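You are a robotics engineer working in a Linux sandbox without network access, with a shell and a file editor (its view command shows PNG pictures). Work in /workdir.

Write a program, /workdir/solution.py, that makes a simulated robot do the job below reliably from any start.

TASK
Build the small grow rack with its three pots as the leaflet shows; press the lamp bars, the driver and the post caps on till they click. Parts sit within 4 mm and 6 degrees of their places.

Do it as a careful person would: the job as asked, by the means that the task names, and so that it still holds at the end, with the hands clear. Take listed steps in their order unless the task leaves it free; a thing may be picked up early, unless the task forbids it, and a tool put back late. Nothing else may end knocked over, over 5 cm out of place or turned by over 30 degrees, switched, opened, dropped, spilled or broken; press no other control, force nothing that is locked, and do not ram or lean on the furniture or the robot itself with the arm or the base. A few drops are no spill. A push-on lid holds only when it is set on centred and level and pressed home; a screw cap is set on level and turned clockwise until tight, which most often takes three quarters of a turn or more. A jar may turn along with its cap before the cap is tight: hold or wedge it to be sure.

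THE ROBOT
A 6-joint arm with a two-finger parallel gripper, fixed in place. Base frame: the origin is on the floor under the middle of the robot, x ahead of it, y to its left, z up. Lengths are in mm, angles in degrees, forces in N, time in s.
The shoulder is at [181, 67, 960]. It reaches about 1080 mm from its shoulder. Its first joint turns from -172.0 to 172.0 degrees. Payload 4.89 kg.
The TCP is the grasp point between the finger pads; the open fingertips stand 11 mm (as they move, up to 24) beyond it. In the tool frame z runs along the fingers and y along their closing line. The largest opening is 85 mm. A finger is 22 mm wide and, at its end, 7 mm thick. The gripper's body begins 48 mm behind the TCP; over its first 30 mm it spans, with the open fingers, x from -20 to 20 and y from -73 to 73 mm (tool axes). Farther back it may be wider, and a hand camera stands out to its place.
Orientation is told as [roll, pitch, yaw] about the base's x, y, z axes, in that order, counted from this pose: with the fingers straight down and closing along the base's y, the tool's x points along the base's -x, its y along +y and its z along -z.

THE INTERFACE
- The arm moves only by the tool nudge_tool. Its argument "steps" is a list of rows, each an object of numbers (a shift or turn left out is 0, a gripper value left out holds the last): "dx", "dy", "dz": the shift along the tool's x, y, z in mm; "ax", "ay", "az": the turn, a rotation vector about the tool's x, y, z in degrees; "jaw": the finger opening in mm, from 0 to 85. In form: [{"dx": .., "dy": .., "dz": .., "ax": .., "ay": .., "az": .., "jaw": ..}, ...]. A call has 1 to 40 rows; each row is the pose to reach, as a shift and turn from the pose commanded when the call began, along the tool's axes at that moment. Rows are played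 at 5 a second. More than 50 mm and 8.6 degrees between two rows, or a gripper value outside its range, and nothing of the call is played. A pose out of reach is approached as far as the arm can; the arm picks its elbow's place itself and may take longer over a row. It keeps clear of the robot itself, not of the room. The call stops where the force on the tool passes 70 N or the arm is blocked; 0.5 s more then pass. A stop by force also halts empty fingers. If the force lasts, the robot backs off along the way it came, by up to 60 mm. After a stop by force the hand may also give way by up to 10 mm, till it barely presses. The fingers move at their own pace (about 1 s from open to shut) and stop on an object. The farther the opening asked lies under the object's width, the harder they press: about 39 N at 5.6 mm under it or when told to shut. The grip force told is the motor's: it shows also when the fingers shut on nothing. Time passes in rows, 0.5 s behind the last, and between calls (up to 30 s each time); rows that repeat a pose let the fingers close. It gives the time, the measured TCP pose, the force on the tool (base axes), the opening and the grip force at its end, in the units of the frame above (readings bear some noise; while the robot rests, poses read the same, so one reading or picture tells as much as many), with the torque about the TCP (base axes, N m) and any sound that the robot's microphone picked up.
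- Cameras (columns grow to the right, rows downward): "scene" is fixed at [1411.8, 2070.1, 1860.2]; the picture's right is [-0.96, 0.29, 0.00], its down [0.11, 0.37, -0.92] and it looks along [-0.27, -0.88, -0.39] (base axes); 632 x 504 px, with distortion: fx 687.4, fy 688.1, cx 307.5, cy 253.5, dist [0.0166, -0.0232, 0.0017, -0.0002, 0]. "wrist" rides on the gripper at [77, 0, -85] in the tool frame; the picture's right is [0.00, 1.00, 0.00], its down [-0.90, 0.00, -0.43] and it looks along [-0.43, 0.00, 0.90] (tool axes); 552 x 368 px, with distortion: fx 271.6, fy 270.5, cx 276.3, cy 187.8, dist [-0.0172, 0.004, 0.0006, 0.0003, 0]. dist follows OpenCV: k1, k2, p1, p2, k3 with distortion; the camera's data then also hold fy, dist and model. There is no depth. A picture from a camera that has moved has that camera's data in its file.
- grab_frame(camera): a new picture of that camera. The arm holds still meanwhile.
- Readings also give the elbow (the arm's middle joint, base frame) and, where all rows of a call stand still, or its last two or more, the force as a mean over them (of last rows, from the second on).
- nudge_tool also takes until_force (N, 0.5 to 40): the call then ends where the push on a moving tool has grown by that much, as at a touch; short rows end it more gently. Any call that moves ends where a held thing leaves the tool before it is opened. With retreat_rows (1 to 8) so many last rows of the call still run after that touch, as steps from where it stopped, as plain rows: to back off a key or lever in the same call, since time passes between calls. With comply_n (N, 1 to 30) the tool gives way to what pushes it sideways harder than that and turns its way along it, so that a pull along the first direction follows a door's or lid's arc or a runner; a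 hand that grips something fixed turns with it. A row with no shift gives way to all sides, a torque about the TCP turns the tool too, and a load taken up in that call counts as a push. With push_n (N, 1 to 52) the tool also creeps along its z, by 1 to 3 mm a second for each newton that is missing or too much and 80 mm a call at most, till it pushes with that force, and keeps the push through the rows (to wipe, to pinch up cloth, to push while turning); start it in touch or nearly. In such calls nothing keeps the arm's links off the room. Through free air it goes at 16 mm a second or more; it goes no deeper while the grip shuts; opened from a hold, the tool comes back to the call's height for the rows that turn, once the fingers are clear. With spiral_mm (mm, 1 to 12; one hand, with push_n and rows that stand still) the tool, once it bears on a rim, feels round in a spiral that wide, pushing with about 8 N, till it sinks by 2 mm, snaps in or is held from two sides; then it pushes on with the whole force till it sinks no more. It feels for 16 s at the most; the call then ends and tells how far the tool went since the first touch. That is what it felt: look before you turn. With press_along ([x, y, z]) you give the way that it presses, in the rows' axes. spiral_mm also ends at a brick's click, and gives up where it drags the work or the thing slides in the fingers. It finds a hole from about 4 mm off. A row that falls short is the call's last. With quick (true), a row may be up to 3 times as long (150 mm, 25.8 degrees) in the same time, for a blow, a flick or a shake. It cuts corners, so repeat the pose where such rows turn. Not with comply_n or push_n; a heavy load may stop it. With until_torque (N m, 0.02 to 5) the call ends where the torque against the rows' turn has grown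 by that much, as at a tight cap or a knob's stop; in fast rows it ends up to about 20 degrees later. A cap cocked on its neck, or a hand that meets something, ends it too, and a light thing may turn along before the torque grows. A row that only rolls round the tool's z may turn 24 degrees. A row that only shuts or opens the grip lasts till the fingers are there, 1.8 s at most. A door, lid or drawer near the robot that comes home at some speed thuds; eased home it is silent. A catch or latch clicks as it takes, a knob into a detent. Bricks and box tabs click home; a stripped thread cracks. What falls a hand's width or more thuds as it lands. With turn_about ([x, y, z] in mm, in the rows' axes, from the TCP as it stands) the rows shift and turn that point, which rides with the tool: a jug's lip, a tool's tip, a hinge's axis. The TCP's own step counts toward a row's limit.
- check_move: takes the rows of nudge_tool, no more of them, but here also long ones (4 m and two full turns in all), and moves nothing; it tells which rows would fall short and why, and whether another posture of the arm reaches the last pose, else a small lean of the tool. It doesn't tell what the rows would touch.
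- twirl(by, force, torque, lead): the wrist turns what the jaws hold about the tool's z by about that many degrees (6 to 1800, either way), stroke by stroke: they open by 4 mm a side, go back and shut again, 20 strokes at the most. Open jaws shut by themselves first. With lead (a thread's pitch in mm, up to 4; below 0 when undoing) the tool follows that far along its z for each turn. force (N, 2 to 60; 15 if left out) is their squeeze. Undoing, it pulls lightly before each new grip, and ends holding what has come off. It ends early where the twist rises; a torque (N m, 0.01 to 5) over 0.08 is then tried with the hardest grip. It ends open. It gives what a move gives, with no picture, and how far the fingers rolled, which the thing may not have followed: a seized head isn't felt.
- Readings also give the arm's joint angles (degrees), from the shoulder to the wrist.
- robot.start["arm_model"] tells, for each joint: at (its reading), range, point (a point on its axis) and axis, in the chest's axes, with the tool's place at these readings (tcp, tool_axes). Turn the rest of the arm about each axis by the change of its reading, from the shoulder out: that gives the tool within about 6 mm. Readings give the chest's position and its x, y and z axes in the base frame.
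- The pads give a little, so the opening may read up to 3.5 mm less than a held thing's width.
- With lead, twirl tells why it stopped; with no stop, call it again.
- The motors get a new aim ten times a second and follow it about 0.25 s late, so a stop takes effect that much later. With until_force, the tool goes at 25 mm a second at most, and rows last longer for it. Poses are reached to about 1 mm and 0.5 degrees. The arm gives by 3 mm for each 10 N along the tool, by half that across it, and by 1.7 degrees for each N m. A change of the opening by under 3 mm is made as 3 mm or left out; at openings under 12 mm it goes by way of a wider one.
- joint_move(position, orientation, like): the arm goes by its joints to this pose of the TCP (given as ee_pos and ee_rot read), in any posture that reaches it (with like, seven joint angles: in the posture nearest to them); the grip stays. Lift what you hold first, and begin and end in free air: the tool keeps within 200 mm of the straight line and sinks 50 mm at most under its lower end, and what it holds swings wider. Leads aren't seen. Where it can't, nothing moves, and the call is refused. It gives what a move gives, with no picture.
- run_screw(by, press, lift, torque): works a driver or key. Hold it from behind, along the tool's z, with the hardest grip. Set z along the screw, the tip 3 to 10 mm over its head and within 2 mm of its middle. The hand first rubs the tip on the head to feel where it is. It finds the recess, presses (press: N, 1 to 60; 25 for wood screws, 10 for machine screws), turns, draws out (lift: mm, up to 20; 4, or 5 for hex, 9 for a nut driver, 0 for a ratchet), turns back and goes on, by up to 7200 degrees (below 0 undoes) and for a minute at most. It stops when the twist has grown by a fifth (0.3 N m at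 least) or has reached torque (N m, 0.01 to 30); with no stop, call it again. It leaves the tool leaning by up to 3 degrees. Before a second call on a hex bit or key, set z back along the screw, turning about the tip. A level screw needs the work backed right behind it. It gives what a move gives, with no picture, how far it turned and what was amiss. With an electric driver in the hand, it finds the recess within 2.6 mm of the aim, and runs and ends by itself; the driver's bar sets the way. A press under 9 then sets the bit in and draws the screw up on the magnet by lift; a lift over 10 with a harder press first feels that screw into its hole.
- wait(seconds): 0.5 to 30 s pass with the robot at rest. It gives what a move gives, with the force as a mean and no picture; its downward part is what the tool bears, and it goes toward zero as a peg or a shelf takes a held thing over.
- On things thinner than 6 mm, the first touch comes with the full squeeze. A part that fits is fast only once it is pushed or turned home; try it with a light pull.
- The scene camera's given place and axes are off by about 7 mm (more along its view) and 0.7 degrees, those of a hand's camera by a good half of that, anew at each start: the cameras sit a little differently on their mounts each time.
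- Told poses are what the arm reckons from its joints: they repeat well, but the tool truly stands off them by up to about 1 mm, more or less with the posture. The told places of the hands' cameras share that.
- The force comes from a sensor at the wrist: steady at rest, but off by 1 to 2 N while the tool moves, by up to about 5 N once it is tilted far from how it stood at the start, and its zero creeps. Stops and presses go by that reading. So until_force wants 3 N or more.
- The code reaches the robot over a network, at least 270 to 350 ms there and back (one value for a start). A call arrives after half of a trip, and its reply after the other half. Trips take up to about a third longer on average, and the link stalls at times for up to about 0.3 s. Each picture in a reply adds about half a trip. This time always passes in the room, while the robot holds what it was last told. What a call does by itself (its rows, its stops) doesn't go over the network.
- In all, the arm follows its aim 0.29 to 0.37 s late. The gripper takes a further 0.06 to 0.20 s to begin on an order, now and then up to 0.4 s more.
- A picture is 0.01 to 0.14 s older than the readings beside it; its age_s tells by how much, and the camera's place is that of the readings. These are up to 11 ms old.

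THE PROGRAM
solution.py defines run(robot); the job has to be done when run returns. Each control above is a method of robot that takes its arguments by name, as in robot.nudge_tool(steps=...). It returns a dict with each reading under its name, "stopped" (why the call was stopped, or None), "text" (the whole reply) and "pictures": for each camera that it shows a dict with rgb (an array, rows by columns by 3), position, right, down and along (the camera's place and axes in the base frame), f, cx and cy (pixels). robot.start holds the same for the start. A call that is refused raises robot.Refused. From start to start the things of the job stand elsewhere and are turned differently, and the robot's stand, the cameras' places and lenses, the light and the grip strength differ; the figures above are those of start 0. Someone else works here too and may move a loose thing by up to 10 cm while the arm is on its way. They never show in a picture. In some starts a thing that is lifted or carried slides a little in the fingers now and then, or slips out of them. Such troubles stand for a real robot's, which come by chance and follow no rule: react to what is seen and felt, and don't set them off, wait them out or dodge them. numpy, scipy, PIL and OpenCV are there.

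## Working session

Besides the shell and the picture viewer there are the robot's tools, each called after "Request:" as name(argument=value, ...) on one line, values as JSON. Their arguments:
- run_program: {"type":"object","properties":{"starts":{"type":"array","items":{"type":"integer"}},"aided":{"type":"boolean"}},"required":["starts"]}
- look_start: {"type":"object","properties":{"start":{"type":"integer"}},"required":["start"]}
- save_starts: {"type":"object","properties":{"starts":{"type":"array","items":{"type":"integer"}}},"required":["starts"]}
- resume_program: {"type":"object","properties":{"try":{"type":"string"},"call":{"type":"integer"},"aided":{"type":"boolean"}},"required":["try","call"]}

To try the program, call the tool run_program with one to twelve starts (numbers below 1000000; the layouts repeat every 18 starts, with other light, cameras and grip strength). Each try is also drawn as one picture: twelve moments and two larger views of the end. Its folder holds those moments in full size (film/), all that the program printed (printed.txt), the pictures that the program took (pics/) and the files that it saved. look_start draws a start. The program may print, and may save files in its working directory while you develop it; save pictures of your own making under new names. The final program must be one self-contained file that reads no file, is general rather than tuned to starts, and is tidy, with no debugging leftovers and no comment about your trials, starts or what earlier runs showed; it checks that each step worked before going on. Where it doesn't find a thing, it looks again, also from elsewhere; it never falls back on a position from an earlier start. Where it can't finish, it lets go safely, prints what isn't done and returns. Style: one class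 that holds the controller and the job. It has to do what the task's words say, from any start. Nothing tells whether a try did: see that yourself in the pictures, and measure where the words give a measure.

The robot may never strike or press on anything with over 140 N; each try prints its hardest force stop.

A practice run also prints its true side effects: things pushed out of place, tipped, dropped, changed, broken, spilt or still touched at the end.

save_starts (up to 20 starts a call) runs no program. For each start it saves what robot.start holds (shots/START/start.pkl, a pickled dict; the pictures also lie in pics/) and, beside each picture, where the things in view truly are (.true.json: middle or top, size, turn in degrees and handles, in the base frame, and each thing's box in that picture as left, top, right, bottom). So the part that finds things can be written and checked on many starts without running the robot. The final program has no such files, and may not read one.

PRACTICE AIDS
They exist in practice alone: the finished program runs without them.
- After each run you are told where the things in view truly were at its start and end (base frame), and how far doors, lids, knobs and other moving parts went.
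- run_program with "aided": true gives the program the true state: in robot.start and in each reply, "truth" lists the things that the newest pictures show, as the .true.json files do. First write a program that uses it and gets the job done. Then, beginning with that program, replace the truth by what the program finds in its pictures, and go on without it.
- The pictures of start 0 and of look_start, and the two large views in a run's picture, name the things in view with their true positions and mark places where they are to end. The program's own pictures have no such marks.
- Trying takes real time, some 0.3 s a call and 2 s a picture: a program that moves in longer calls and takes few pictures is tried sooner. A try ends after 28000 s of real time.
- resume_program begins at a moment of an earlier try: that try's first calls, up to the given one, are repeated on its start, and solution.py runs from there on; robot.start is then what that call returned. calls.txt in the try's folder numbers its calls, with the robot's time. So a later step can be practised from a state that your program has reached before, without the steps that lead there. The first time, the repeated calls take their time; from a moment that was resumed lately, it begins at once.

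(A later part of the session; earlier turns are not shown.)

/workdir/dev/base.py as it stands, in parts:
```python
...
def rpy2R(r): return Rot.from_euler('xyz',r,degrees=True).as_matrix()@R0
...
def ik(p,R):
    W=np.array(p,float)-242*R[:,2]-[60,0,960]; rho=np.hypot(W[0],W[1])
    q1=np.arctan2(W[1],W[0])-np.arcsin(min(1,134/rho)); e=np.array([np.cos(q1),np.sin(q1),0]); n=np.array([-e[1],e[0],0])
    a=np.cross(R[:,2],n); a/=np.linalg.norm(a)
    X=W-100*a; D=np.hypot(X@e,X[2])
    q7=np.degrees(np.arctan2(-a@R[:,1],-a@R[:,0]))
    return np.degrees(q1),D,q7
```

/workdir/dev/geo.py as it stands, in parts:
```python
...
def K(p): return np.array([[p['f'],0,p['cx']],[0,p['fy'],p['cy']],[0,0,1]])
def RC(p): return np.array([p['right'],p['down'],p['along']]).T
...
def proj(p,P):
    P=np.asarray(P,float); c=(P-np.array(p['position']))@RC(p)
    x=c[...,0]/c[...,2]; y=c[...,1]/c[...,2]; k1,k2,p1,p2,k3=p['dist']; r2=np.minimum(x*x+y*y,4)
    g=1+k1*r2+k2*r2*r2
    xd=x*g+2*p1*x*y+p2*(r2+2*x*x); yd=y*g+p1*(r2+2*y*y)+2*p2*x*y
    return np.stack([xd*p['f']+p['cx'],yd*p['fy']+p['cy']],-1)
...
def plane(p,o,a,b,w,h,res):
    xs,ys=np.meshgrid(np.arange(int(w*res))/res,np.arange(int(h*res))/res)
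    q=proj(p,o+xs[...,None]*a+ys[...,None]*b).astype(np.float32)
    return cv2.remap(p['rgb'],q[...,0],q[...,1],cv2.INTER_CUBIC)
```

Request:
run_program(starts=[9,10,11,12,13,14,15,16,17], aided=true)

```text
start 9: the program ran to its end; ended at 102 s after 63 calls; force stops 0; side effects: none; picture: runs/007_start9/film.png
truly, at the start (base frame, mm): drip tray middle [477.0, -610.0, 758.0], turned -21.0 degrees; kale pot middle [638.0, -581.0, 780.0], turned -63.0 degrees; shiso pot middle [461.0, -397.0, 780.0], turned 23.0 degrees; radish pot middle [557.0, -491.0, 780.0], turned -112.0 degrees; chrome post middle [852.0, -95.0, 835.0], turned -135.0 degrees; tapered collar middle [494.0, -322.0, 758.0], turned -120.0 degrees; chrome post middle [898.0, -141.0, 835.0], turned -135.0 degrees; tapered collar middle [525.0, -366.0, 758.0], turned 92.0 degrees; chrome post middle [944.0, -187.0, 835.0], turned -135.0 degrees; tapered collar middle [602.0, -444.0, 758.0], turned -135.0 degrees; chrome post middle [990.0, -233.0, 835.0], turned -135.0 degrees; tapered collar middle [645.0, -486.0, 758.0], turned -135.0 degrees; lamp frame middle [1010.0, 3.0, 760.0], turned 114.0 degrees; lamp bar middle [700.0, -247.0, 763.0], turned -135.0 degrees; lamp bar middle [630.0, -231.0, 763.0], turned 35.0 degrees; clip-on driver middle [693.0, -537.0, 762.0], turned -45.0 degrees
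truly, at the end (base frame, mm): drip tray middle [477.0, -610.0, 758.0], turned -21.0 degrees; kale pot middle [638.0, -581.0, 780.0], turned -63.0 degrees; shiso pot middle [461.0, -397.0, 780.0], turned 23.0 degrees; radish pot middle [557.0, -491.0, 780.0], turned -112.0 degrees; chrome post middle [852.0, -95.0, 835.0], turned -135.0 degrees; tapered collar middle [494.0, -322.0, 758.0], turned -120.0 degrees; chrome post middle [898.0, -141.0, 835.0], turned -135.0 degrees; tapered collar middle [525.0, -366.0, 758.0], turned 92.0 degrees; chrome post middle [944.0, -187.0, 835.0], turned -135.0 degrees; tapered collar middle [602.0, -444.0, 758.0], turned -135.0 degrees; chrome post middle [990.0, -233.0, 835.0], turned -135.0 degrees; tapered collar middle [645.0, -486.0, 758.0], turned -135.0 degrees; lamp frame middle [1010.0, 3.0, 760.0], turned 114.0 degrees; lamp bar middle [700.0, -247.0, 763.0], turned -135.0 degrees; lamp bar middle [630.0, -231.0, 763.0], turned 35.0 degrees; clip-on driver middle [693.0, -537.0, 762.0], turned -45.0 degrees
STOP t: 15.8
ee_pos: [940.5, 93.0, 1039.6]
ee_rot: [0.3, -7.2, -44.3]
wrist_force: [0.3, -0.3, -0.8]
torque: [0.02, 0.04, 0.03]
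width: 85.1
gripper_force: 0.0
joint angles: [-1.4, 65.7, 0.0, 4.0, 75.3, 94.7, 42.7]
elbow: [448.0, -1.9, 1134.8]
out of reach, approached as far as the arm can: row 11 (row 11: joint 3 at its end (1 is at the shoulder); short by 6.0 mm and 1.0 degrees)
joints allow a turn about the tool's z of: [130.0, -210.0]
chest position: [0.2, 0.1, 960.1]
chest axes: [[1.0, 0.0, -0.0001], [0.0, 1.0, 0.0], [0.0001, 0.0, 1.0]]

start 10: the program ran to its end; ended at 102 s after 63 calls; force stops 0; side effects: none; picture: runs/007_start10/film.png
truly, at the start (base frame, mm): drip tray middle [447.0, -611.0, 758.0], turned 0.0 degrees; kale pot middle [587.0, -537.0, 780.0], turned -138.0 degrees; shiso pot middle [460.0, -410.0, 780.0], turned -135.0 degrees; radish pot middle [524.0, -452.0, 780.0], turned -150.0 degrees; chrome post middle [817.0, -60.0, 835.0], turned -135.0 degrees; tapered collar middle [457.0, -304.0, 758.0], turned -144.0 degrees; chrome post middle [863.0, -106.0, 835.0], turned -135.0 degrees; tapered collar middle [525.0, -366.0, 758.0], turned -135.0 degrees; chrome post middle [909.0, -152.0, 835.0], turned -135.0 degrees; tapered collar middle [361.0, -429.0, 758.0], turned 158.0 degrees; chrome post middle [955.0, -198.0, 835.0], turned -135.0 degrees; tapered collar middle [587.0, -412.0, 758.0], turned -47.0 degrees; lamp frame middle [1029.0, -1.0, 760.0], turned -153.0 degrees; lamp bar middle [665.0, -212.0, 763.0], turned -135.0 degrees; lamp bar middle [725.0, -71.0, 760.0], turned 52.0 degrees; clip-on driver middle [665.0, -515.0, 762.0], turned -41.0 degrees
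truly, at the end (base frame, mm): drip tray middle [447.0, -611.0, 758.0], turned 0.0 degrees; kale pot middle [587.0, -537.0, 780.0], turned -138.0 degrees; shiso pot middle [460.0, -410.0, 780.0], turned -135.0 degrees; radish pot middle [524.0, -452.0, 780.0], turned -150.0 degrees; chrome post middle [817.0, -60.0, 835.0], turned -135.0 degrees; tapered collar middle [457.0, -304.0, 758.0], turned -144.0 degrees; chrome post middle [863.0, -106.0, 835.0], turned -135.0 degrees; tapered collar middle [525.0, -366.0, 758.0], turned -135.0 degrees; chrome post middle [909.0, -152.0, 835.0], turned -135.0 degrees; tapered collar middle [361.0, -429.0, 758.0], turned 158.0 degrees; chrome post middle [955.0, -198.0, 835.0], turned -135.0 degrees; tapered collar middle [587.0, -412.0, 758.0], turned -47.0 degrees; lamp frame middle [1029.0, -1.0, 760.0], turned -153.0 degrees; lamp bar middle [665.0, -212.0, 763.0], turned -135.0 degrees; lamp bar middle [725.0, -71.0, 760.0], turned 52.0 degrees; clip-on driver middle [665.0, -515.0, 762.0], turned -41.0 degrees

start 11: the program ran to its end; ended at 104 s after 63 calls; force stops 0; side effects: none; picture: runs/007_start11/film.png
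truly, at the start (base frame, mm): drip tray middle [448.0, -652.0, 756.0], turned 111.0 degrees; kale pot middle [622.0, -573.0, 780.0], turned -138.0 degrees; shiso pot middle [495.0, -445.0, 780.0], turned -135.0 degrees; radish pot middle [546.0, -506.0, 780.0], turned -89.0 degrees; chrome post middle [852.0, -95.0, 835.0], turned -135.0 degrees; tapered collar middle [489.0, -349.0, 758.0], turned -77.0 degrees; chrome post middle [898.0, -141.0, 835.0], turned -135.0 degrees; tapered collar middle [582.0, -368.0, 758.0], turned 27.0 degrees; chrome post middle [944.0, -187.0, 835.0], turned -135.0 degrees; tapered collar middle [602.0, -444.0, 758.0], turned -135.0 degrees; chrome post middle [990.0, -233.0, 835.0], turned -135.0 degrees; lamp frame middle [1059.0, -4.0, 760.0], turned -118.0 degrees; lamp bar middle [700.0, -247.0, 763.0], turned -135.0 degrees; lamp bar middle [634.0, -157.0, 748.0], turned 44.0 degrees; clip-on driver middle [693.0, -537.0, 762.0], turned -45.0 degrees; post cap middle [842.0, -149.0, 756.0], turned 132.0 degrees
truly, at the end (base frame, mm): drip tray middle [448.0, -652.0, 756.0], turned 111.0 degrees; kale pot middle [622.0, -573.0, 780.0], turned -138.0 degrees; shiso pot middle [495.0, -445.0, 780.0], turned -135.0 degrees; radish pot middle [546.0, -506.0, 780.0], turned -89.0 degrees; chrome post middle [852.0, -95.0, 835.0], turned -135.0 degrees; tapered collar middle [489.0, -349.0, 758.0], turned -77.0 degrees; chrome post middle [898.0, -141.0, 835.0], turned -135.0 degrees; tapered collar middle [582.0, -368.0, 758.0], turned 27.0 degrees; chrome post middle [944.0, -187.0, 835.0], turned -135.0 degrees; tapered collar middle [602.0, -444.0, 758.0], turned -135.0 degrees; chrome post middle [990.0, -233.0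, 835.0], turned -135.0 degrees; tapered collar middle [645.0, -486.0, 758.0], turned -135.0 degrees; lamp frame middle [1059.0, -4.0, 760.0], turned -118.0 degrees; lamp bar middle [700.0, -247.0, 763.0], turned -135.0 degrees; lamp bar middle [634.0, -157.0, 748.0], turned 44.0 degrees; clip-on driver middle [693.0, -537.0, 762.0], turned -45.0 degrees
STOP t: 17.4
ee_pos: [940.1, 93.0, 1039.6]
ee_rot: [0.2, -7.3, -44.3]
wrist_force: [0.3, 0.2, -0.1]
torque: [-0.03, 0.04, -0.01]
width: 85.1
gripper_force: 0.0
joint angles: [-1.3, 65.3, 0.0, 5.0, 75.8, 94.8, 42.7]
elbow: [445.9, -1.9, 1138.0]
out of reach, approached as far as the arm can: row 11 (row 11: joint 3 at its end (1 is at the shoulder); short by 6.0 mm and 1.0 degrees)
joints allow a turn about the tool's z of: [130.0, -210.0]
chest position: [0.2, -0.0, 960.0]
chest axes: [[1.0, 0.0, 0.0001], [0.0, 1.0, 0.0], [-0.0001, 0.0, 1.0]]

start 12: the program ran to its end; ended at 102 s after 63 calls; force stops 0; side effects: none; picture: runs/007_start12/film.png
truly, at the start (base frame, mm): drip tray middle [382.0, -403.0, 758.0], turned -45.0 degrees; kale pot middle [535.0, -421.0, 780.0], turned 88.0 degrees; shiso pot middle [358.0, -222.0, 780.0], turned -46.0 degrees; radish pot middle [453.0, -332.0, 780.0], turned -132.0 degrees; chrome post middle [746.0, 81.0, 835.0], turned -135.0 degrees; tapered collar middle [390.0, -168.0, 758.0], turned 124.0 degrees; chrome post middle [792.0, 35.0, 835.0], turned -135.0 degrees; tapered collar middle [454.0, -225.0, 758.0], turned -135.0 degrees; chrome post middle [838.0, -11.0, 835.0], turned -135.0 degrees; tapered collar middle [496.0, -267.0, 758.0], turned -135.0 degrees; chrome post middle [884.0, -57.0, 835.0], turned -135.0 degrees; tapered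 collar middle [539.0, -322.0, 758.0], turned -64.0 degrees; lamp frame middle [906.0, 187.0, 760.0], turned 157.0 degrees; lamp bar middle [594.0, -71.0, 763.0], turned -135.0 degrees; lamp bar middle [555.0, -32.0, 763.0], turned -135.0 degrees; clip-on driver middle [587.0, -361.0, 762.0], turned -45.0 degrees
truly, at the end (base frame, mm): drip tray middle [382.0, -403.0, 758.0], turned -45.0 degrees; kale pot middle [535.0, -421.0, 780.0], turned 88.0 degrees; shiso pot middle [358.0, -222.0, 780.0], turned -46.0 degrees; radish pot middle [453.0, -332.0, 780.0], turned -132.0 degrees; chrome post middle [746.0, 81.0, 835.0], turned -135.0 degrees; tapered collar middle [390.0, -168.0, 758.0], turned 124.0 degrees; chrome post middle [792.0, 35.0, 835.0], turned -135.0 degrees; tapered collar middle [454.0, -225.0, 758.0], turned -135.0 degrees; chrome post middle [838.0, -11.0, 835.0], turned -135.0 degrees; tapered collar middle [496.0, -267.0, 758.0], turned -135.0 degrees; chrome post middle [884.0, -57.0, 835.0], turned -135.0 degrees; tapered collar middle [539.0, -322.0, 758.0], turned -64.0 degrees; lamp frame middle [906.0, 187.0, 760.0], turned 157.0 degrees; lamp bar middle [594.0, -71.0, 763.0], turned -135.0 degrees; lamp bar middle [555.0, -32.0, 763.0], turned -135.0 degrees; clip-on driver middle [587.0, -361.0, 762.0], turned -45.0 degrees

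start 13: the program ran to its end; ended at 97 s after 62 calls; force stops 0; side effects: none; picture: runs/007_start13/film.png
truly, at the start (base frame, mm): drip tray middle [346.0, -580.0, 758.0], turned -45.0 degrees; kale pot middle [481.0, -573.0, 780.0], turned -138.0 degrees; shiso pot middle [354.0, -445.0, 780.0], turned -135.0 degrees; radish pot middle [417.0, -509.0, 780.0], turned -132.0 degrees; chrome post middle [711.0, -95.0, 835.0], turned -135.0 degrees; tapered collar middle [365.0, -342.0, 758.0], turned -124.0 degrees; chrome post middle [757.0, -141.0, 835.0], turned -135.0 degrees; tapered collar middle [465.0, -370.0, 758.0], turned -34.0 degrees; chrome post middle [803.0, -187.0, 835.0], turned -135.0 degrees; tapered collar middle [461.0, -444.0, 758.0], turned -135.0 degrees; chrome post middle [849.0, -233.0, 835.0], turned -135.0 degrees; tapered collar middle [503.0, -486.0, 758.0], turned -135.0 degrees; lamp frame middle [909.0, -52.0, 760.0], turned 148.0 degrees; lamp bar middle [559.0, -247.0, 763.0], turned -135.0 degrees; lamp bar middle [520.0, -209.0, 763.0], turned -135.0 degrees; clip-on driver middle [552.0, -537.0, 762.0], turned -45.0 degrees
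truly, at the end (base frame, mm): drip tray middle [346.0, -580.0, 758.0], turned -45.0 degrees; kale pot middle [481.0, -573.0, 780.0], turned -138.0 degrees; shiso pot middle [354.0, -445.0, 780.0], turned -135.0 degrees; radish pot middle [417.0, -509.0, 780.0], turned -132.0 degrees; chrome post middle [711.0, -95.0, 835.0], turned -135.0 degrees; tapered collar middle [365.0, -342.0, 758.0], turned -124.0 degrees; chrome post middle [757.0, -141.0, 835.0], turned -135.0 degrees; tapered collar middle [465.0, -370.0, 758.0], turned -34.0 degrees; chrome post middle [803.0, -187.0, 835.0], turned -135.0 degrees; tapered collar middle [461.0, -444.0, 758.0], turned -135.0 degrees; chrome post middle [849.0, -233.0, 835.0], turned -135.0 degrees; tapered collar middle [503.0, -486.0, 758.0], turned -135.0 degrees; lamp frame middle [909.0, -52.0, 760.0], turned 148.0 degrees; lamp bar middle [559.0, -247.0, 763.0], turned -135.0 degrees; lamp bar middle [520.0, -209.0, 763.0], turned -135.0 degrees; clip-on driver middle [552.0, -537.0, 762.0], turned -45.0 degrees

start 14: the program ran to its end; ended at 100 s after 62 calls; force stops 0; side effects: none; picture: runs/007_start14/film.png
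truly, at the start (base frame, mm): drip tray middle [372.0, -638.0, 757.0], turned -114.0 degrees; kale pot middle [516.0, -537.0, 780.0], turned -138.0 degrees; shiso pot middle [378.0, -436.0, 780.0], turned 112.0 degrees; radish pot middle [472.0, -474.0, 780.0], turned -26.0 degrees; chrome post middle [746.0, -60.0, 835.0], turned -135.0 degrees; tapered collar middle [299.0, -384.0, 758.0], turned -15.0 degrees; chrome post middle [792.0, -106.0, 835.0], turned -135.0 degrees; tapered collar middle [454.0, -366.0, 758.0], turned -135.0 degrees; chrome post middle [838.0, -152.0, 835.0], turned -135.0 degrees; tapered collar middle [495.0, -396.0, 758.0], turned 58.0 degrees; chrome post middle [884.0, -198.0, 835.0], turned -135.0 degrees; tapered collar middle [539.0, -451.0, 758.0], turned -135.0 degrees; lamp frame middle [928.0, 62.0, 760.0], turned 51.0 degrees; lamp bar middle [594.0, -212.0, 763.0], turned -135.0 degrees; lamp bar middle [572.0, -182.0, 763.0], turned -135.0 degrees; clip-on driver middle [587.0, -502.0, 762.0], turned -45.0 degrees
truly, at the end (base frame, mm): drip tray middle [372.0, -638.0, 757.0], turned -114.0 degrees; kale pot middle [516.0, -537.0, 780.0], turned -138.0 degrees; shiso pot middle [378.0, -436.0, 780.0], turned 112.0 degrees; radish pot middle [472.0, -474.0, 780.0], turned -26.0 degrees; chrome post middle [746.0, -60.0, 835.0], turned -135.0 degrees; tapered collar middle [299.0, -384.0, 758.0], turned -15.0 degrees; chrome post middle [792.0, -106.0, 835.0], turned -135.0 degrees; tapered collar middle [454.0, -366.0, 758.0], turned -135.0 degrees; chrome post middle [838.0, -152.0, 835.0], turned -135.0 degrees; tapered collar middle [495.0, -396.0, 758.0], turned 58.0 degrees; chrome post middle [884.0, -198.0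, 835.0], turned -135.0 degrees; tapered collar middle [539.0, -451.0, 758.0], turned -135.0 degrees; lamp frame middle [928.0, 62.0, 760.0], turned 51.0 degrees; lamp bar middle [594.0, -212.0, 763.0], turned -135.0 degrees; lamp bar middle [572.0, -182.0, 763.0], turned -135.0 degrees; clip-on driver middle [587.0, -502.0, 762.0], turned -45.0 degrees

start 15: the program ran to its end; ended at 98 s after 62 calls; force stops 0; side effects: none; picture: runs/007_start15/film.png
truly, at the start (base frame, mm): drip tray middle [331.0, -659.0, 757.0], turned -98.0 degrees; kale pot middle [481.0, -573.0, 780.0], turned -138.0 degrees; shiso pot middle [313.0, -383.0, 780.0], turned 61.0 degrees; radish pot middle [417.0, -509.0, 780.0], turned -132.0 degrees; chrome post middle [711.0, -95.0, 835.0], turned -135.0 degrees; tapered collar middle [363.0, -299.0, 756.0], turned -34.0 degrees; chrome post middle [757.0, -141.0, 835.0], turned -135.0 degrees; tapered collar middle [414.0, -359.0, 758.0], turned 79.0 degrees; chrome post middle [803.0, -187.0, 835.0], turned -135.0 degrees; tapered collar middle [370.0, -433.0, 758.0], turned -9.0 degrees; chrome post middle [849.0, -233.0, 835.0], turned -135.0 degrees; tapered collar middle [327.0, -468.0, 758.0], turned 178.0 degrees; lamp frame middle [882.0, -22.0, 760.0], turned 162.0 degrees; lamp bar middle [546.0, -252.0, 763.0], turned 51.0 degrees; lamp bar middle [520.0, -209.0, 763.0], turned -135.0 degrees; clip-on driver middle [483.0, -459.0, 762.0], turned -76.0 degrees
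truly, at the end (base frame, mm): drip tray middle [331.0, -659.0, 757.0], turned -98.0 degrees; kale pot middle [481.0, -573.0, 780.0], turned -138.0 degrees; shiso pot middle [313.0, -383.0, 780.0], turned 61.0 degrees; radish pot middle [417.0, -509.0, 780.0], turned -132.0 degrees; chrome post middle [711.0, -95.0, 835.0], turned -135.0 degrees; tapered collar middle [363.0, -299.0, 756.0], turned -34.0 degrees; chrome post middle [757.0, -141.0, 835.0], turned -135.0 degrees; tapered collar middle [414.0, -359.0, 758.0], turned 79.0 degrees; chrome post middle [803.0, -187.0, 835.0], turned -135.0 degrees; tapered collar middle [370.0, -433.0, 758.0], turned -9.0 degrees; chrome post middle [849.0, -233.0, 835.0], turned -135.0 degrees; tapered collar middle [327.0, -468.0, 758.0], turned 178.0 degrees; lamp frame middle [882.0, -22.0, 760.0], turned 162.0 degrees; lamp bar middle [546.0, -252.0, 763.0], turned 51.0 degrees; lamp bar middle [520.0, -209.0, 763.0], turned -135.0 degrees; clip-on driver middle [483.0, -459.0, 762.0], turned -76.0 degrees

start 16: the program ran to its end; ended at 95 s after 62 calls; force stops 0; side effects: none; picture: runs/007_start16/film.png
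truly, at the start (base frame, mm): drip tray middle [307.0, -642.0, 757.0], turned -162.0 degrees; kale pot middle [480.0, -542.0, 780.0], turned -136.0 degrees; shiso pot middle [318.0, -410.0, 780.0], turned -135.0 degrees; radish pot middle [382.0, -474.0, 780.0], turned -132.0 degrees; chrome post middle [675.0, -60.0, 835.0], turned -135.0 degrees; tapered collar middle [222.0, -402.0, 758.0], turned -111.0 degrees; chrome post middle [721.0, -106.0, 835.0], turned -135.0 degrees; tapered collar middle [364.0, -330.0, 758.0], turned -3.0 degrees; chrome post middle [767.0, -152.0, 835.0], turned -135.0 degrees; tapered collar middle [426.0, -409.0, 758.0], turned -135.0 degrees; chrome post middle [813.0, -198.0, 835.0], turned -135.0 degrees; tapered collar middle [468.0, -451.0, 758.0], turned -135.0 degrees; lamp frame middle [916.0, -37.0, 760.0], turned -42.0 degrees; lamp bar middle [523.0, -212.0, 763.0], turned -135.0 degrees; lamp bar middle [484.0, -173.0, 763.0], turned -135.0 degrees; clip-on driver middle [537.0, -499.0, 762.0], turned 132.0 degrees
truly, at the end (base frame, mm): drip tray middle [307.0, -642.0, 757.0], turned -162.0 degrees; kale pot middle [480.0, -542.0, 780.0], turned -136.0 degrees; shiso pot middle [318.0, -410.0, 780.0], turned -135.0 degrees; radish pot middle [382.0, -474.0, 780.0], turned -132.0 degrees; chrome post middle [675.0, -60.0, 835.0], turned -135.0 degrees; tapered collar middle [222.0, -402.0, 758.0], turned -111.0 degrees; chrome post middle [721.0, -106.0, 835.0], turned -135.0 degrees; tapered collar middle [364.0, -330.0, 758.0], turned -3.0 degrees; chrome post middle [767.0, -152.0, 835.0], turned -135.0 degrees; tapered collar middle [426.0, -409.0, 758.0], turned -135.0 degrees; chrome post middle [813.0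, -198.0, 835.0], turned -135.0 degrees; tapered collar middle [468.0, -451.0, 758.0], turned -135.0 degrees; lamp frame middle [916.0, -37.0, 760.0], turned -42.0 degrees; lamp bar middle [523.0, -212.0, 763.0], turned -135.0 degrees; lamp bar middle [484.0, -173.0, 763.0], turned -135.0 degrees; clip-on driver middle [537.0, -499.0, 762.0], turned 132.0 degrees

start 17: the program ran to its end; ended at 98 s after 62 calls; force stops 0; side effects: none; picture: runs/007_start17/film.png
truly, at the start (base frame, mm): drip tray middle [344.0, -646.0, 758.0], turned 141.0 degrees; kale pot middle [470.0, -599.0, 780.0], turned 22.0 degrees; shiso pot middle [334.0, -407.0, 780.0], turned -140.0 degrees; radish pot middle [417.0, -509.0, 780.0], turned -132.0 degrees; chrome post middle [711.0, -96.0, 835.0], turned -135.0 degrees; tapered collar middle [376.0, -359.0, 758.0], turned -135.0 degrees; chrome post middle [757.0, -142.0, 835.0], turned -135.0 degrees; tapered collar middle [419.0, -402.0, 758.0], turned -135.0 degrees; chrome post middle [803.0, -188.0, 835.0], turned -135.0 degrees; tapered collar middle [291.0, -489.0, 758.0], turned 77.0 degrees; chrome post middle [848.0, -234.0, 835.0], turned -135.0 degrees; tapered collar middle [503.0, -487.0, 758.0], turned -135.0 degrees; lamp frame middle [859.0, -60.0, 760.0], turned -45.0 degrees; lamp bar middle [559.0, -248.0, 763.0], turned -135.0 degrees; lamp bar middle [448.0, -202.0, 748.0], turned -136.0 degrees; clip-on driver middle [568.0, -561.0, 762.0], turned 19.0 degrees
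truly, at the end (base frame, mm): drip tray middle [344.0, -646.0, 758.0], turned 141.0 degrees; kale pot middle [470.0, -599.0, 780.0], turned 22.0 degrees; shiso pot middle [334.0, -407.0, 780.0], turned -140.0 degrees; radish pot middle [417.0, -509.0, 780.0], turned -132.0 degrees; chrome post middle [711.0, -96.0, 835.0], turned -135.0 degrees; tapered collar middle [376.0, -359.0, 758.0], turned -135.0 degrees; chrome post middle [757.0, -142.0, 835.0], turned -135.0 degrees; tapered collar middle [419.0, -402.0, 758.0], turned -135.0 degrees; chrome post middle [803.0, -188.0, 835.0], turned -135.0 degrees; tapered collar middle [291.0, -489.0, 758.0], turned 77.0 degrees; chrome post middle [848.0, -234.0, 835.0], turned -135.0 degrees; tapered collar middle [503.0, -487.0, 758.0], turned -135.0 degrees; lamp frame middle [859.0, -60.0, 760.0], turned -45.0 degrees; lamp bar middle [559.0, -248.0, 763.0], turned -135.0 degrees; lamp bar middle [448.0, -202.0, 748.0], turned -136.0 degrees; clip-on driver middle [568.0, -561.0, 762.0], turned 19.0 degrees
```

```bash
cd /workdir; mkdir -p data; for s in $(seq 0 17); do cp runs/00[67]_start$s/shots.pkl data/s$s.pkl; done
python3 -c "
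import sys; sys.path.insert(0,'dev')
from geo import *
from base import ik,rpy2R
ims=[]
for s in range(18):
    sh=pickle.load(open(f'data/s{s}.pkl','rb')); o=sh[4]['o']
    acc=np.zeros((230,600,3)); w=np.zeros((230,600))
    for x in sh[4:9]:
        p=x['pic']; xs,ys=np.meshgrid(np.arange(600)*2.,np.arange(230)*2.)
        P=o+(390-xs)[...,None]*U+(310-ys)[...,None]*V+752*Z
        q=proj(p,P).astype(np.float32); im=cv2.remap(p['rgb'],q[...,0],q[...,1],cv2.INTER_LINEAR)
        ok=(q[...,0]>0)&(q[...,0]<551)&(q[...,1]>0)&(q[...,1]<367)&((q[...,1]<228)|(abs(q[...,0]-276)<80))
        ww=ok/(30+abs(q[...,0]-276)); m=ww>w; acc[m]=im[m]; w[m]=ww[m]
    im=acc.astype(np.uint8)[:,:,::-1].copy(); cv2.putText(im,str(s),(5,20),0,.7,(0,255,255),2); ims.append(im)
    if s==0:
        for x in sh[4:13:2]: print(x['q'],np.round(ik(x['ee_pos'],rpy2R(x['ee_rot'])),1))
cv2.imwrite('tmp/a.png',np.vstack([np.hstack(ims[i:i+3]) for i in range(0,18,3)]))
"
```

```text
Traceback (most recent call last):
  File "<string>", line 17, in <module>
    for x in sh[4:13:2]: print(x['q'],np.round(ik(x['ee_pos'],rpy2R(x['ee_rot'])),1))
                                                              ~~~~~^^^^^^^^^^^^^
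  File "/workdir/dev/base.py", line 4, in rpy2R
    def rpy2R(r): return Rot.from_euler('xyz',r,degrees=True).as_matrix()@R0
                         ~~~~~~~~~~~~~~^^^^^^^^^^^^^^^^^^^^^^
  File "scipy/spatial/transform/_rotation.pyx", line 1428, in scipy.spatial.transform._rotation.Rotation.from_euler
  File "scipy/spatial/transform/_rotation.pyx", line 541, in scipy.spatial.transform._rotation._format_angles
ValueError: Expected `angles` to be at most 2-dimensional with width equal to number of axes specified, got () for shape
```

View /workdir/tmp/a.png

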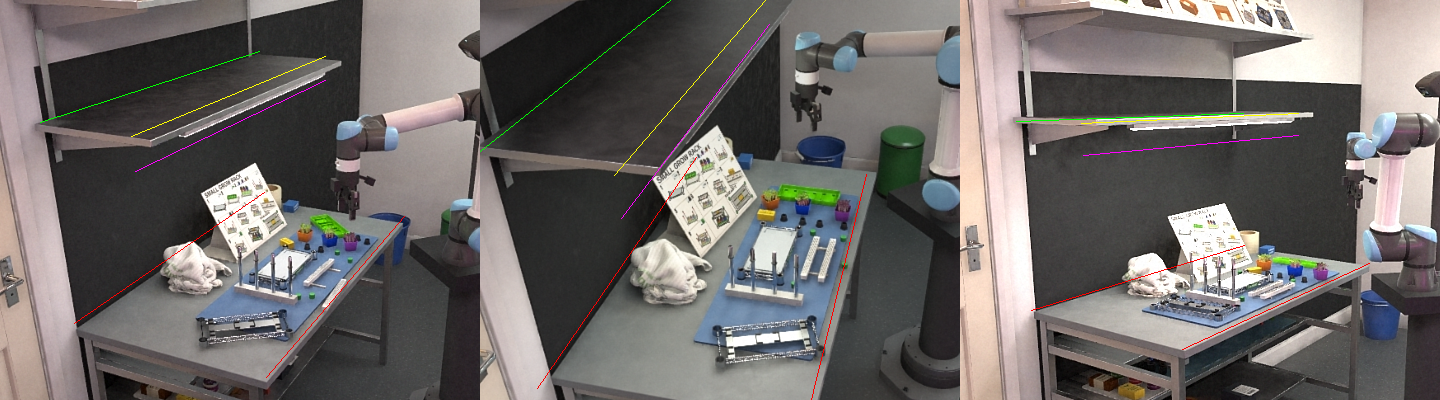

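```bash
cd /workdir; python3 -c "
import sys; sys.path.insert(0,'dev')
from geo import *
ims=[]
for s in range(18):
    sh=pickle.load(open(f'data/s{s}.pkl','rb')); o=sh[4]['o']
    acc=np.zeros((230,600,3)); w=np.zeros((230,600))
    for x in sh[4:9]:
        p=x['pic']; xs,ys=np.meshgrid(np.arange(600)*2.,np.arange(230)*2.)
        P=o+(390-xs)[...,None]*U+(310-ys)[...,None]*V+752*Z
        q=proj(p,P).astype(np.float32); im=cv2.remap(p['rgb'],q[...,0],q[...,1],cv2.INTER_LINEAR)
        ok=(q[...,0]>0)&(q[...,0]<551)&(q[...,1]>0)&(q[...,1]<367)&((q[...,1]<228)|(abs(q[...,0]-276)<80))
        ww=ok/(30+abs(q[...,0]-276)); m=ww>w; acc[m]=im[m]; w[m]=ww[m]
    im=acc.astype(np.uint8)[:,:,::-1].copy(); cv2.putText(im,str(s),(5,20),0,.7,(0,255,255),2); ims.append(im)
cv2.imwrite('tmp/a.png',np.vstack([np.hstack(ims[i:i+3]) for i in range(0,18,3)]))
"
```

```text
(no output)
```

View /workdir/tmp/a.png

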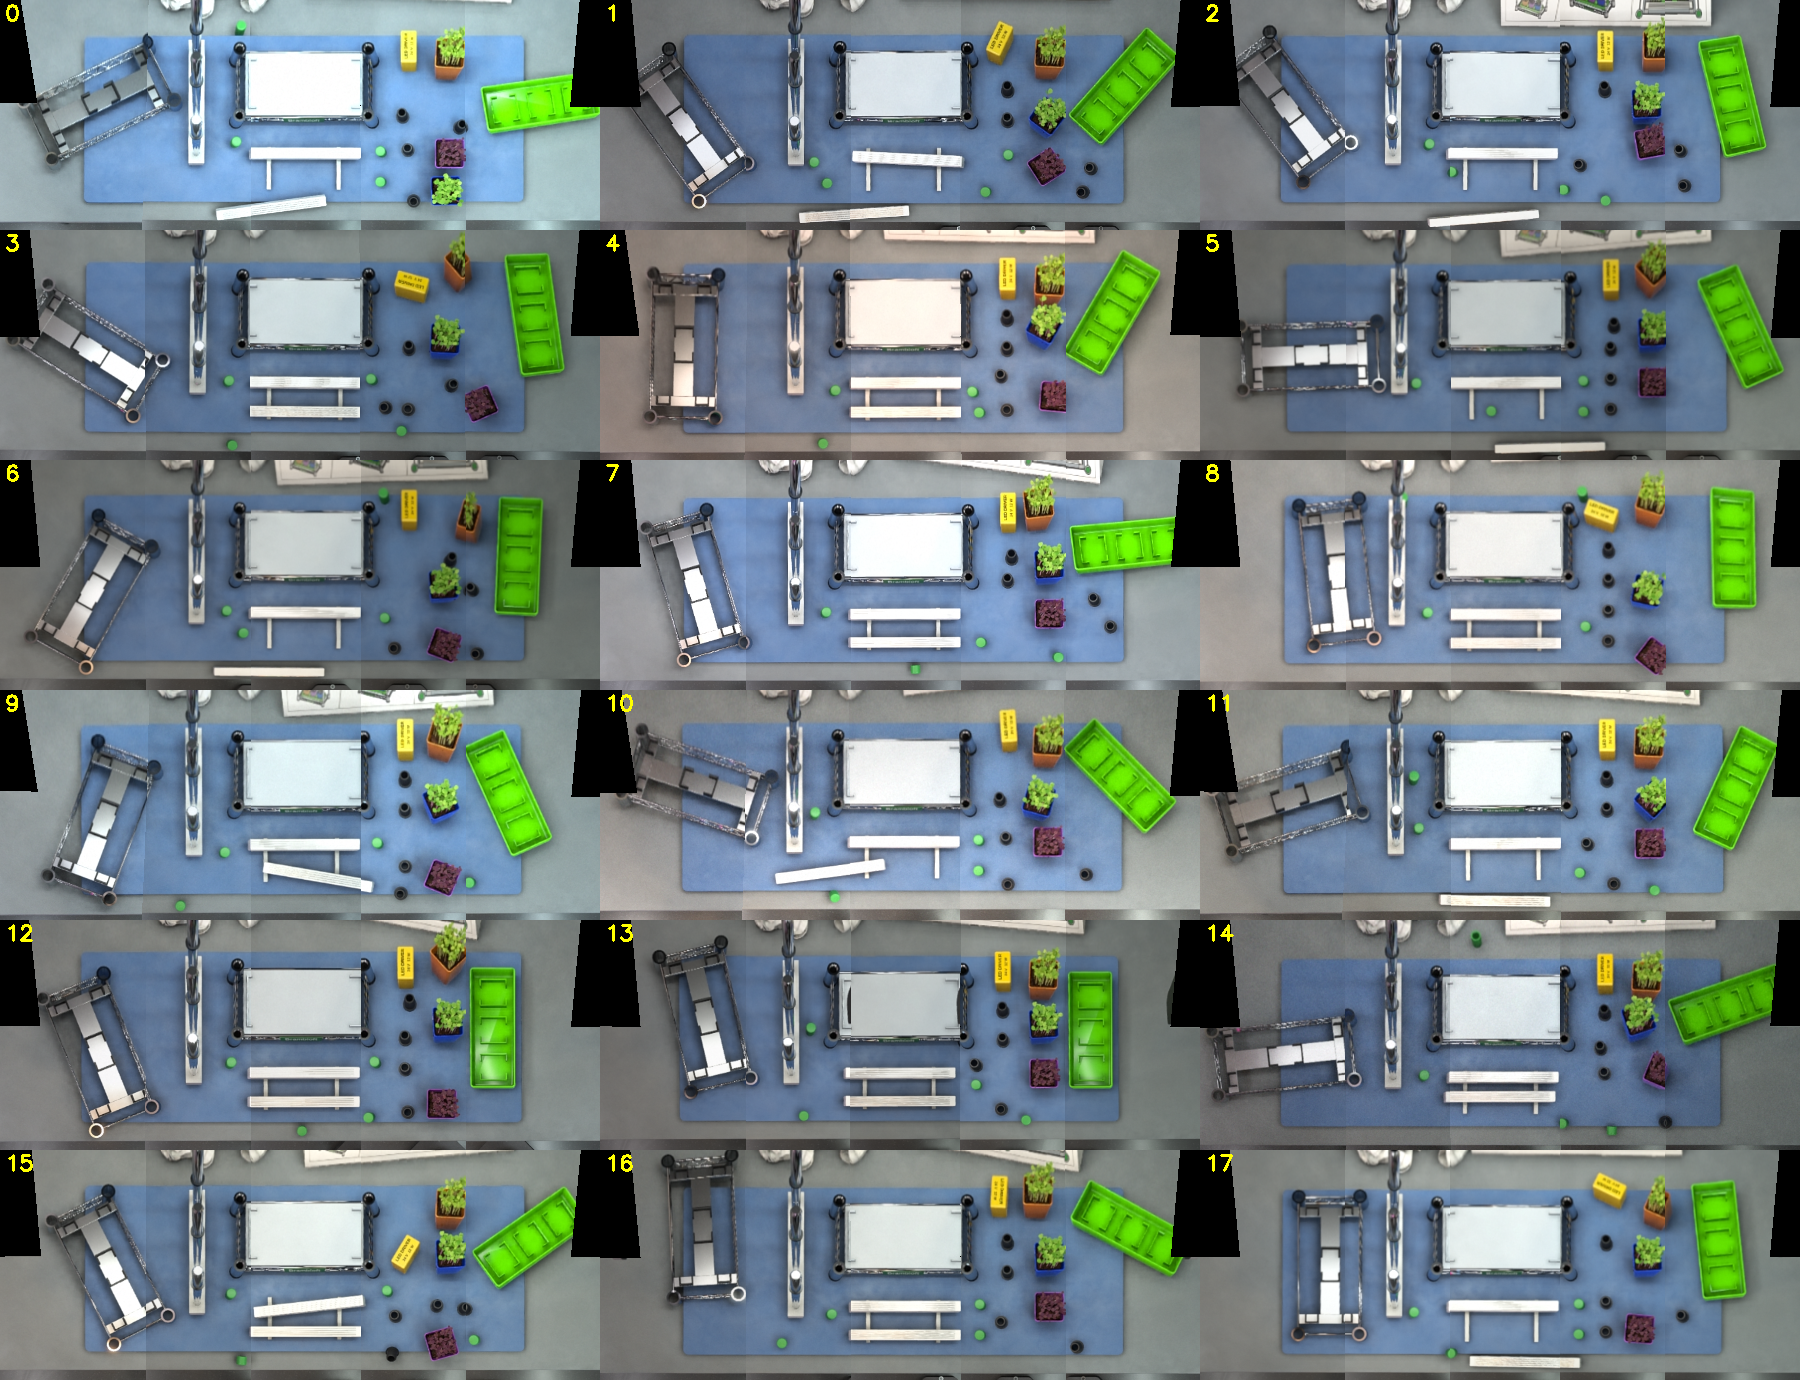

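```bash
cd /workdir; python3 -c "
import sys; sys.path.insert(0,'dev')
from geo import *
ims=[]
for s in range(18):
    sh=pickle.load(open(f'data/s{s}.pkl','rb'))
    ims.append(sh[12]['pic']['rgb'][::-1,::-1,::-1][0:135,230:530])
a=np.vstack([np.hstack(ims[i:i+6]) for i in range(0,18,6)])
ims=[]
for s,u,v in ((7,-240,-110),(14,-435,-112),(14,-165,275),(15,-90,-110),(10,-78,-103),(15,-390,-102),(8,-28,245),(8,-372,245),(17,-115,-95)):
    sh=pickle.load(open(f'data/s{s}.pkl','rb')); o=sh[4]['o']; P=o+u*U+v*V+750*Z
    c=[]
    for x in sh[4:]:
        q=proj(x['pic'],P); d=np.linalg.norm(P-x['pic']['position'])
        if 25<q[0]<527 and 25<q[1]<343 and (q[1]<215 or abs(q[0]-276)<70): c.append((d,q,x['pic']))
    c.sort(key=lambda t:t[0]); c=(c+c)[:2]
    ims.append(np.vstack([cv2.resize(p['rgb'][int(q[1])-25:int(q[1])+25,int(q[0])-25:int(q[0])+25][::-1,::-1,::-1],(200,200),interpolation=cv2.INTER_CUBIC) for d,q,p in c]) if c else np.zeros((400,200,3),np.uint8))
cv2.imwrite('tmp/a.png',np.vstack([a,np.hstack(ims)]))
"
```

```text
(no output)
```

View /workdir/tmp/a.png

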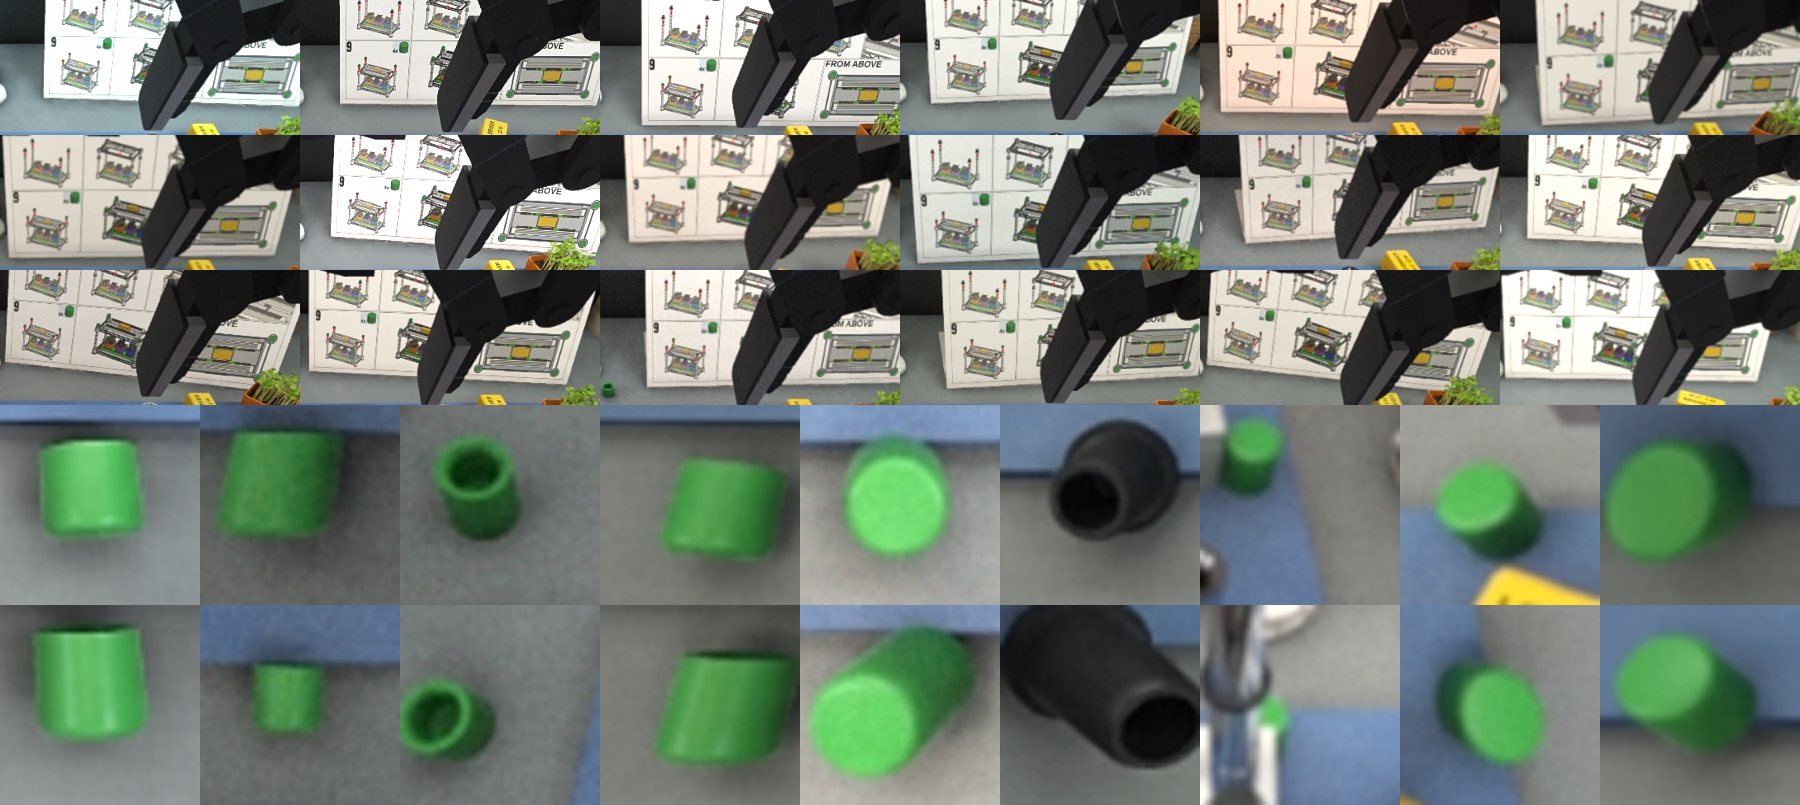

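```bash
cd /workdir
cat > dev/ba.py <<'E'
import sys; sys.path.insert(0,'dev')
from geo import *
from scipy.optimize import least_squares
from scipy.spatial.transform import Rotation as Rot
def fix(p,d):
    q=dict(p); R=RC(p); u,_,vt=np.linalg.svd(R); R=u@vt
    q['position']=np.array(p['position'])+R@d[:3]; R=R@Rot.from_rotvec(d[3:6],degrees=True).as_matrix()
    q['right'],q['down'],q['along']=R.T; return q
def calib(pics):
    sift=cv2.SIFT_create(contrastThreshold=0.02); F=[]
    for p in pics:
        g=cv2.cvtColor(p['rgb'],cv2.COLOR_RGB2GRAY); m=np.full(g.shape,255,np.uint8); m[225:,:200]=0; m[225:,352:]=0
        k,d=sift.detectAndCompute(g,m); xy=np.array([x.pt for x in k])-0.25
        n=cv2.undistortPoints(xy[:,None],K(p),np.array(p['dist'],float))[:,0]; n=np.c_[n,np.ones(len(n))]
        F.append((n/np.linalg.norm(n,axis=1)[:,None],d))
    I=[];J=[];A=[];B=[]
    for i in range(len(pics)):
        for j in range(i):
            if np.linalg.norm(pics[i]['position']-pics[j]['position'])<20: continue
            for m,n in cv2.BFMatcher().knnMatch(F[i][1],F[j][1],k=2):
                if m.distance<0.7*n.distance: I.append(i);J.append(j);A.append(F[i][0][m.queryIdx]);B.append(F[j][0][m.trainIdx])
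    I,J,A,B=map(np.array,(I,J,A,B))
    def res(d,k):
        qs=[fix(p,d) for p in pics]; Rs=np.array([RC(q) for q in qs]); Ps=np.array([q['position'] for q in qs])
        a=np.einsum('nij,nj->ni',Rs[I[k]],A[k]); b=np.einsum('nij,nj->ni',Rs[J[k]],B[k]); t=Ps[J[k]]-Ps[I[k]]
        n1=np.cross(t,a); n2=np.cross(t,b)
        return 272*np.sum(n1*b,1)/np.sqrt((n1**2).sum(1)+(n2**2).sum(1))
    d=np.zeros(6); k=np.ones(len(I),bool); k=abs(res(d,k))<10
    for fs in (2,.7,.3): s=least_squares(res,d,args=(k,),loss='cauchy',f_scale=fs); d=s.x
    print(k.sum(),np.round(d,2),np.median(abs(s.fun)).round(2))
    return d
if __name__=='__main__':
    sh=pickle.load(open('runs/005_start6/shots.pkl','rb')); s6=pickle.load(open('data/s6.pkl','rb'))
    calib([x['pic'] for x in sh]); calib([x['pic'] for x in s6])
    d=calib([x['pic'] for x in sh+s6]); pickle.dump([fix(x['pic'],d) for x in sh+s6],open('data/cal6.pkl','wb'))
    for s in (0,1,2,3,7): calib([x['pic'] for x in pickle.load(open(f'data/s{s}.pkl','rb'))])
E
time python3 dev/ba.py
```

```text
921 [ 3.87 -0.26 -7.39  0.15 -0.22 -0.35] 0.23
1755 [ 3.13  0.06 -7.35  0.23 -0.14 -0.22] 0.24
5454 [ 3.33 -0.02 -7.49  0.21 -0.15 -0.27] 0.25
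805 [-0.44 -1.62 -3.71 -0.2   0.29 -0.18] 0.51
1143 [-3.56  0.71  2.36  0.04  0.71  0.12] 0.39
1213 [-1.97 -3.63 -1.95 -0.46 -0.25 -0.31] 0.3
1076 [ 2.46 -4.39  4.33 -0.15  0.15 -0.53] 0.37
860 [-0.42  0.4  -7.2  -0.2   0.28  0.24] 0.39
real	0m9.935s
user	0m14.455s
sys	0m0.974s
```

```bash
cd /workdir; cat >> dev/geo.py <<'E'
def rect(p,o,a,b,x0,x1,y0,y1,res=4,tick=10):
    """picture of the plane o+x*a+y*b; x to the right, y up"""
    im=plane(p,o+x0*a+y1*b,a,-b,x1-x0,y1-y0,res)[:,:,::-1].copy()
    im=np.clip((im/255.)**0.7*255,0,255).astype(np.uint8)
    for x in range(int(np.ceil(x0/tick))*tick,int(x1),tick):
        for y in range(int(np.ceil(y0/tick))*tick,int(y1),tick):
            cv2.circle(im,(int((x-x0)*res),int((y1-y)*res)),1,(0,0,255),-1)
        cv2.putText(im,str(x),(int((x-x0)*res)-8,im.shape[0]-3),0,.33,(0,255,255),1)
    for y in range(int(np.ceil(y0/tick))*tick,int(y1),tick): cv2.putText(im,str(y),(1,int((y1-y)*res)+3),0,.33,(0,255,255),1)
    return im
def sheet(ims,cols,name='tmp/a.png'):
    h=max(i.shape[0] for i in ims); w=max(i.shape[1] for i in ims)
    ims=[np.pad(i,((0,h-i.shape[0]),(0,w-i.shape[1]),(0,0))) for i in ims]
    while len(ims)%cols: ims.append(ims[0]*0)
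    cv2.imwrite(name,np.vstack([np.hstack(ims[i:i+cols]) for i in range(0,len(ims),cols)]))
E
python3 -c "
import sys; sys.path.insert(0,'dev')
from geo import *
C=pickle.load(open('data/cal6.pkl','rb'))
o=np.array([640.,-95,0]); B=o-215*U+130*V
F=np.array([816,23,0.]); fx=np.array([np.cos(np.radians(-74)),np.sin(np.radians(-74)),0]); fy=np.cross(Z,fx)
ims=[rect(C[i],B+z*Z,-U,V,80,160,-90,-20,6) for i,z in ((3,772),(4,772),(5,772))]+[rect(C[4],B-60*V,-U,Z,80,160,735,805,6)]
ims+=[rect(C[i],F+z*Z,fx,fy,-160,-80,-85,-15,6) for i,z in ((9,765),(10,765),(7,765))]+[rect(C[10],F-60*fy,fx,Z,-160,-80,735,805,6)]
sheet(ims,4)
"
```

```text
(no output)
```

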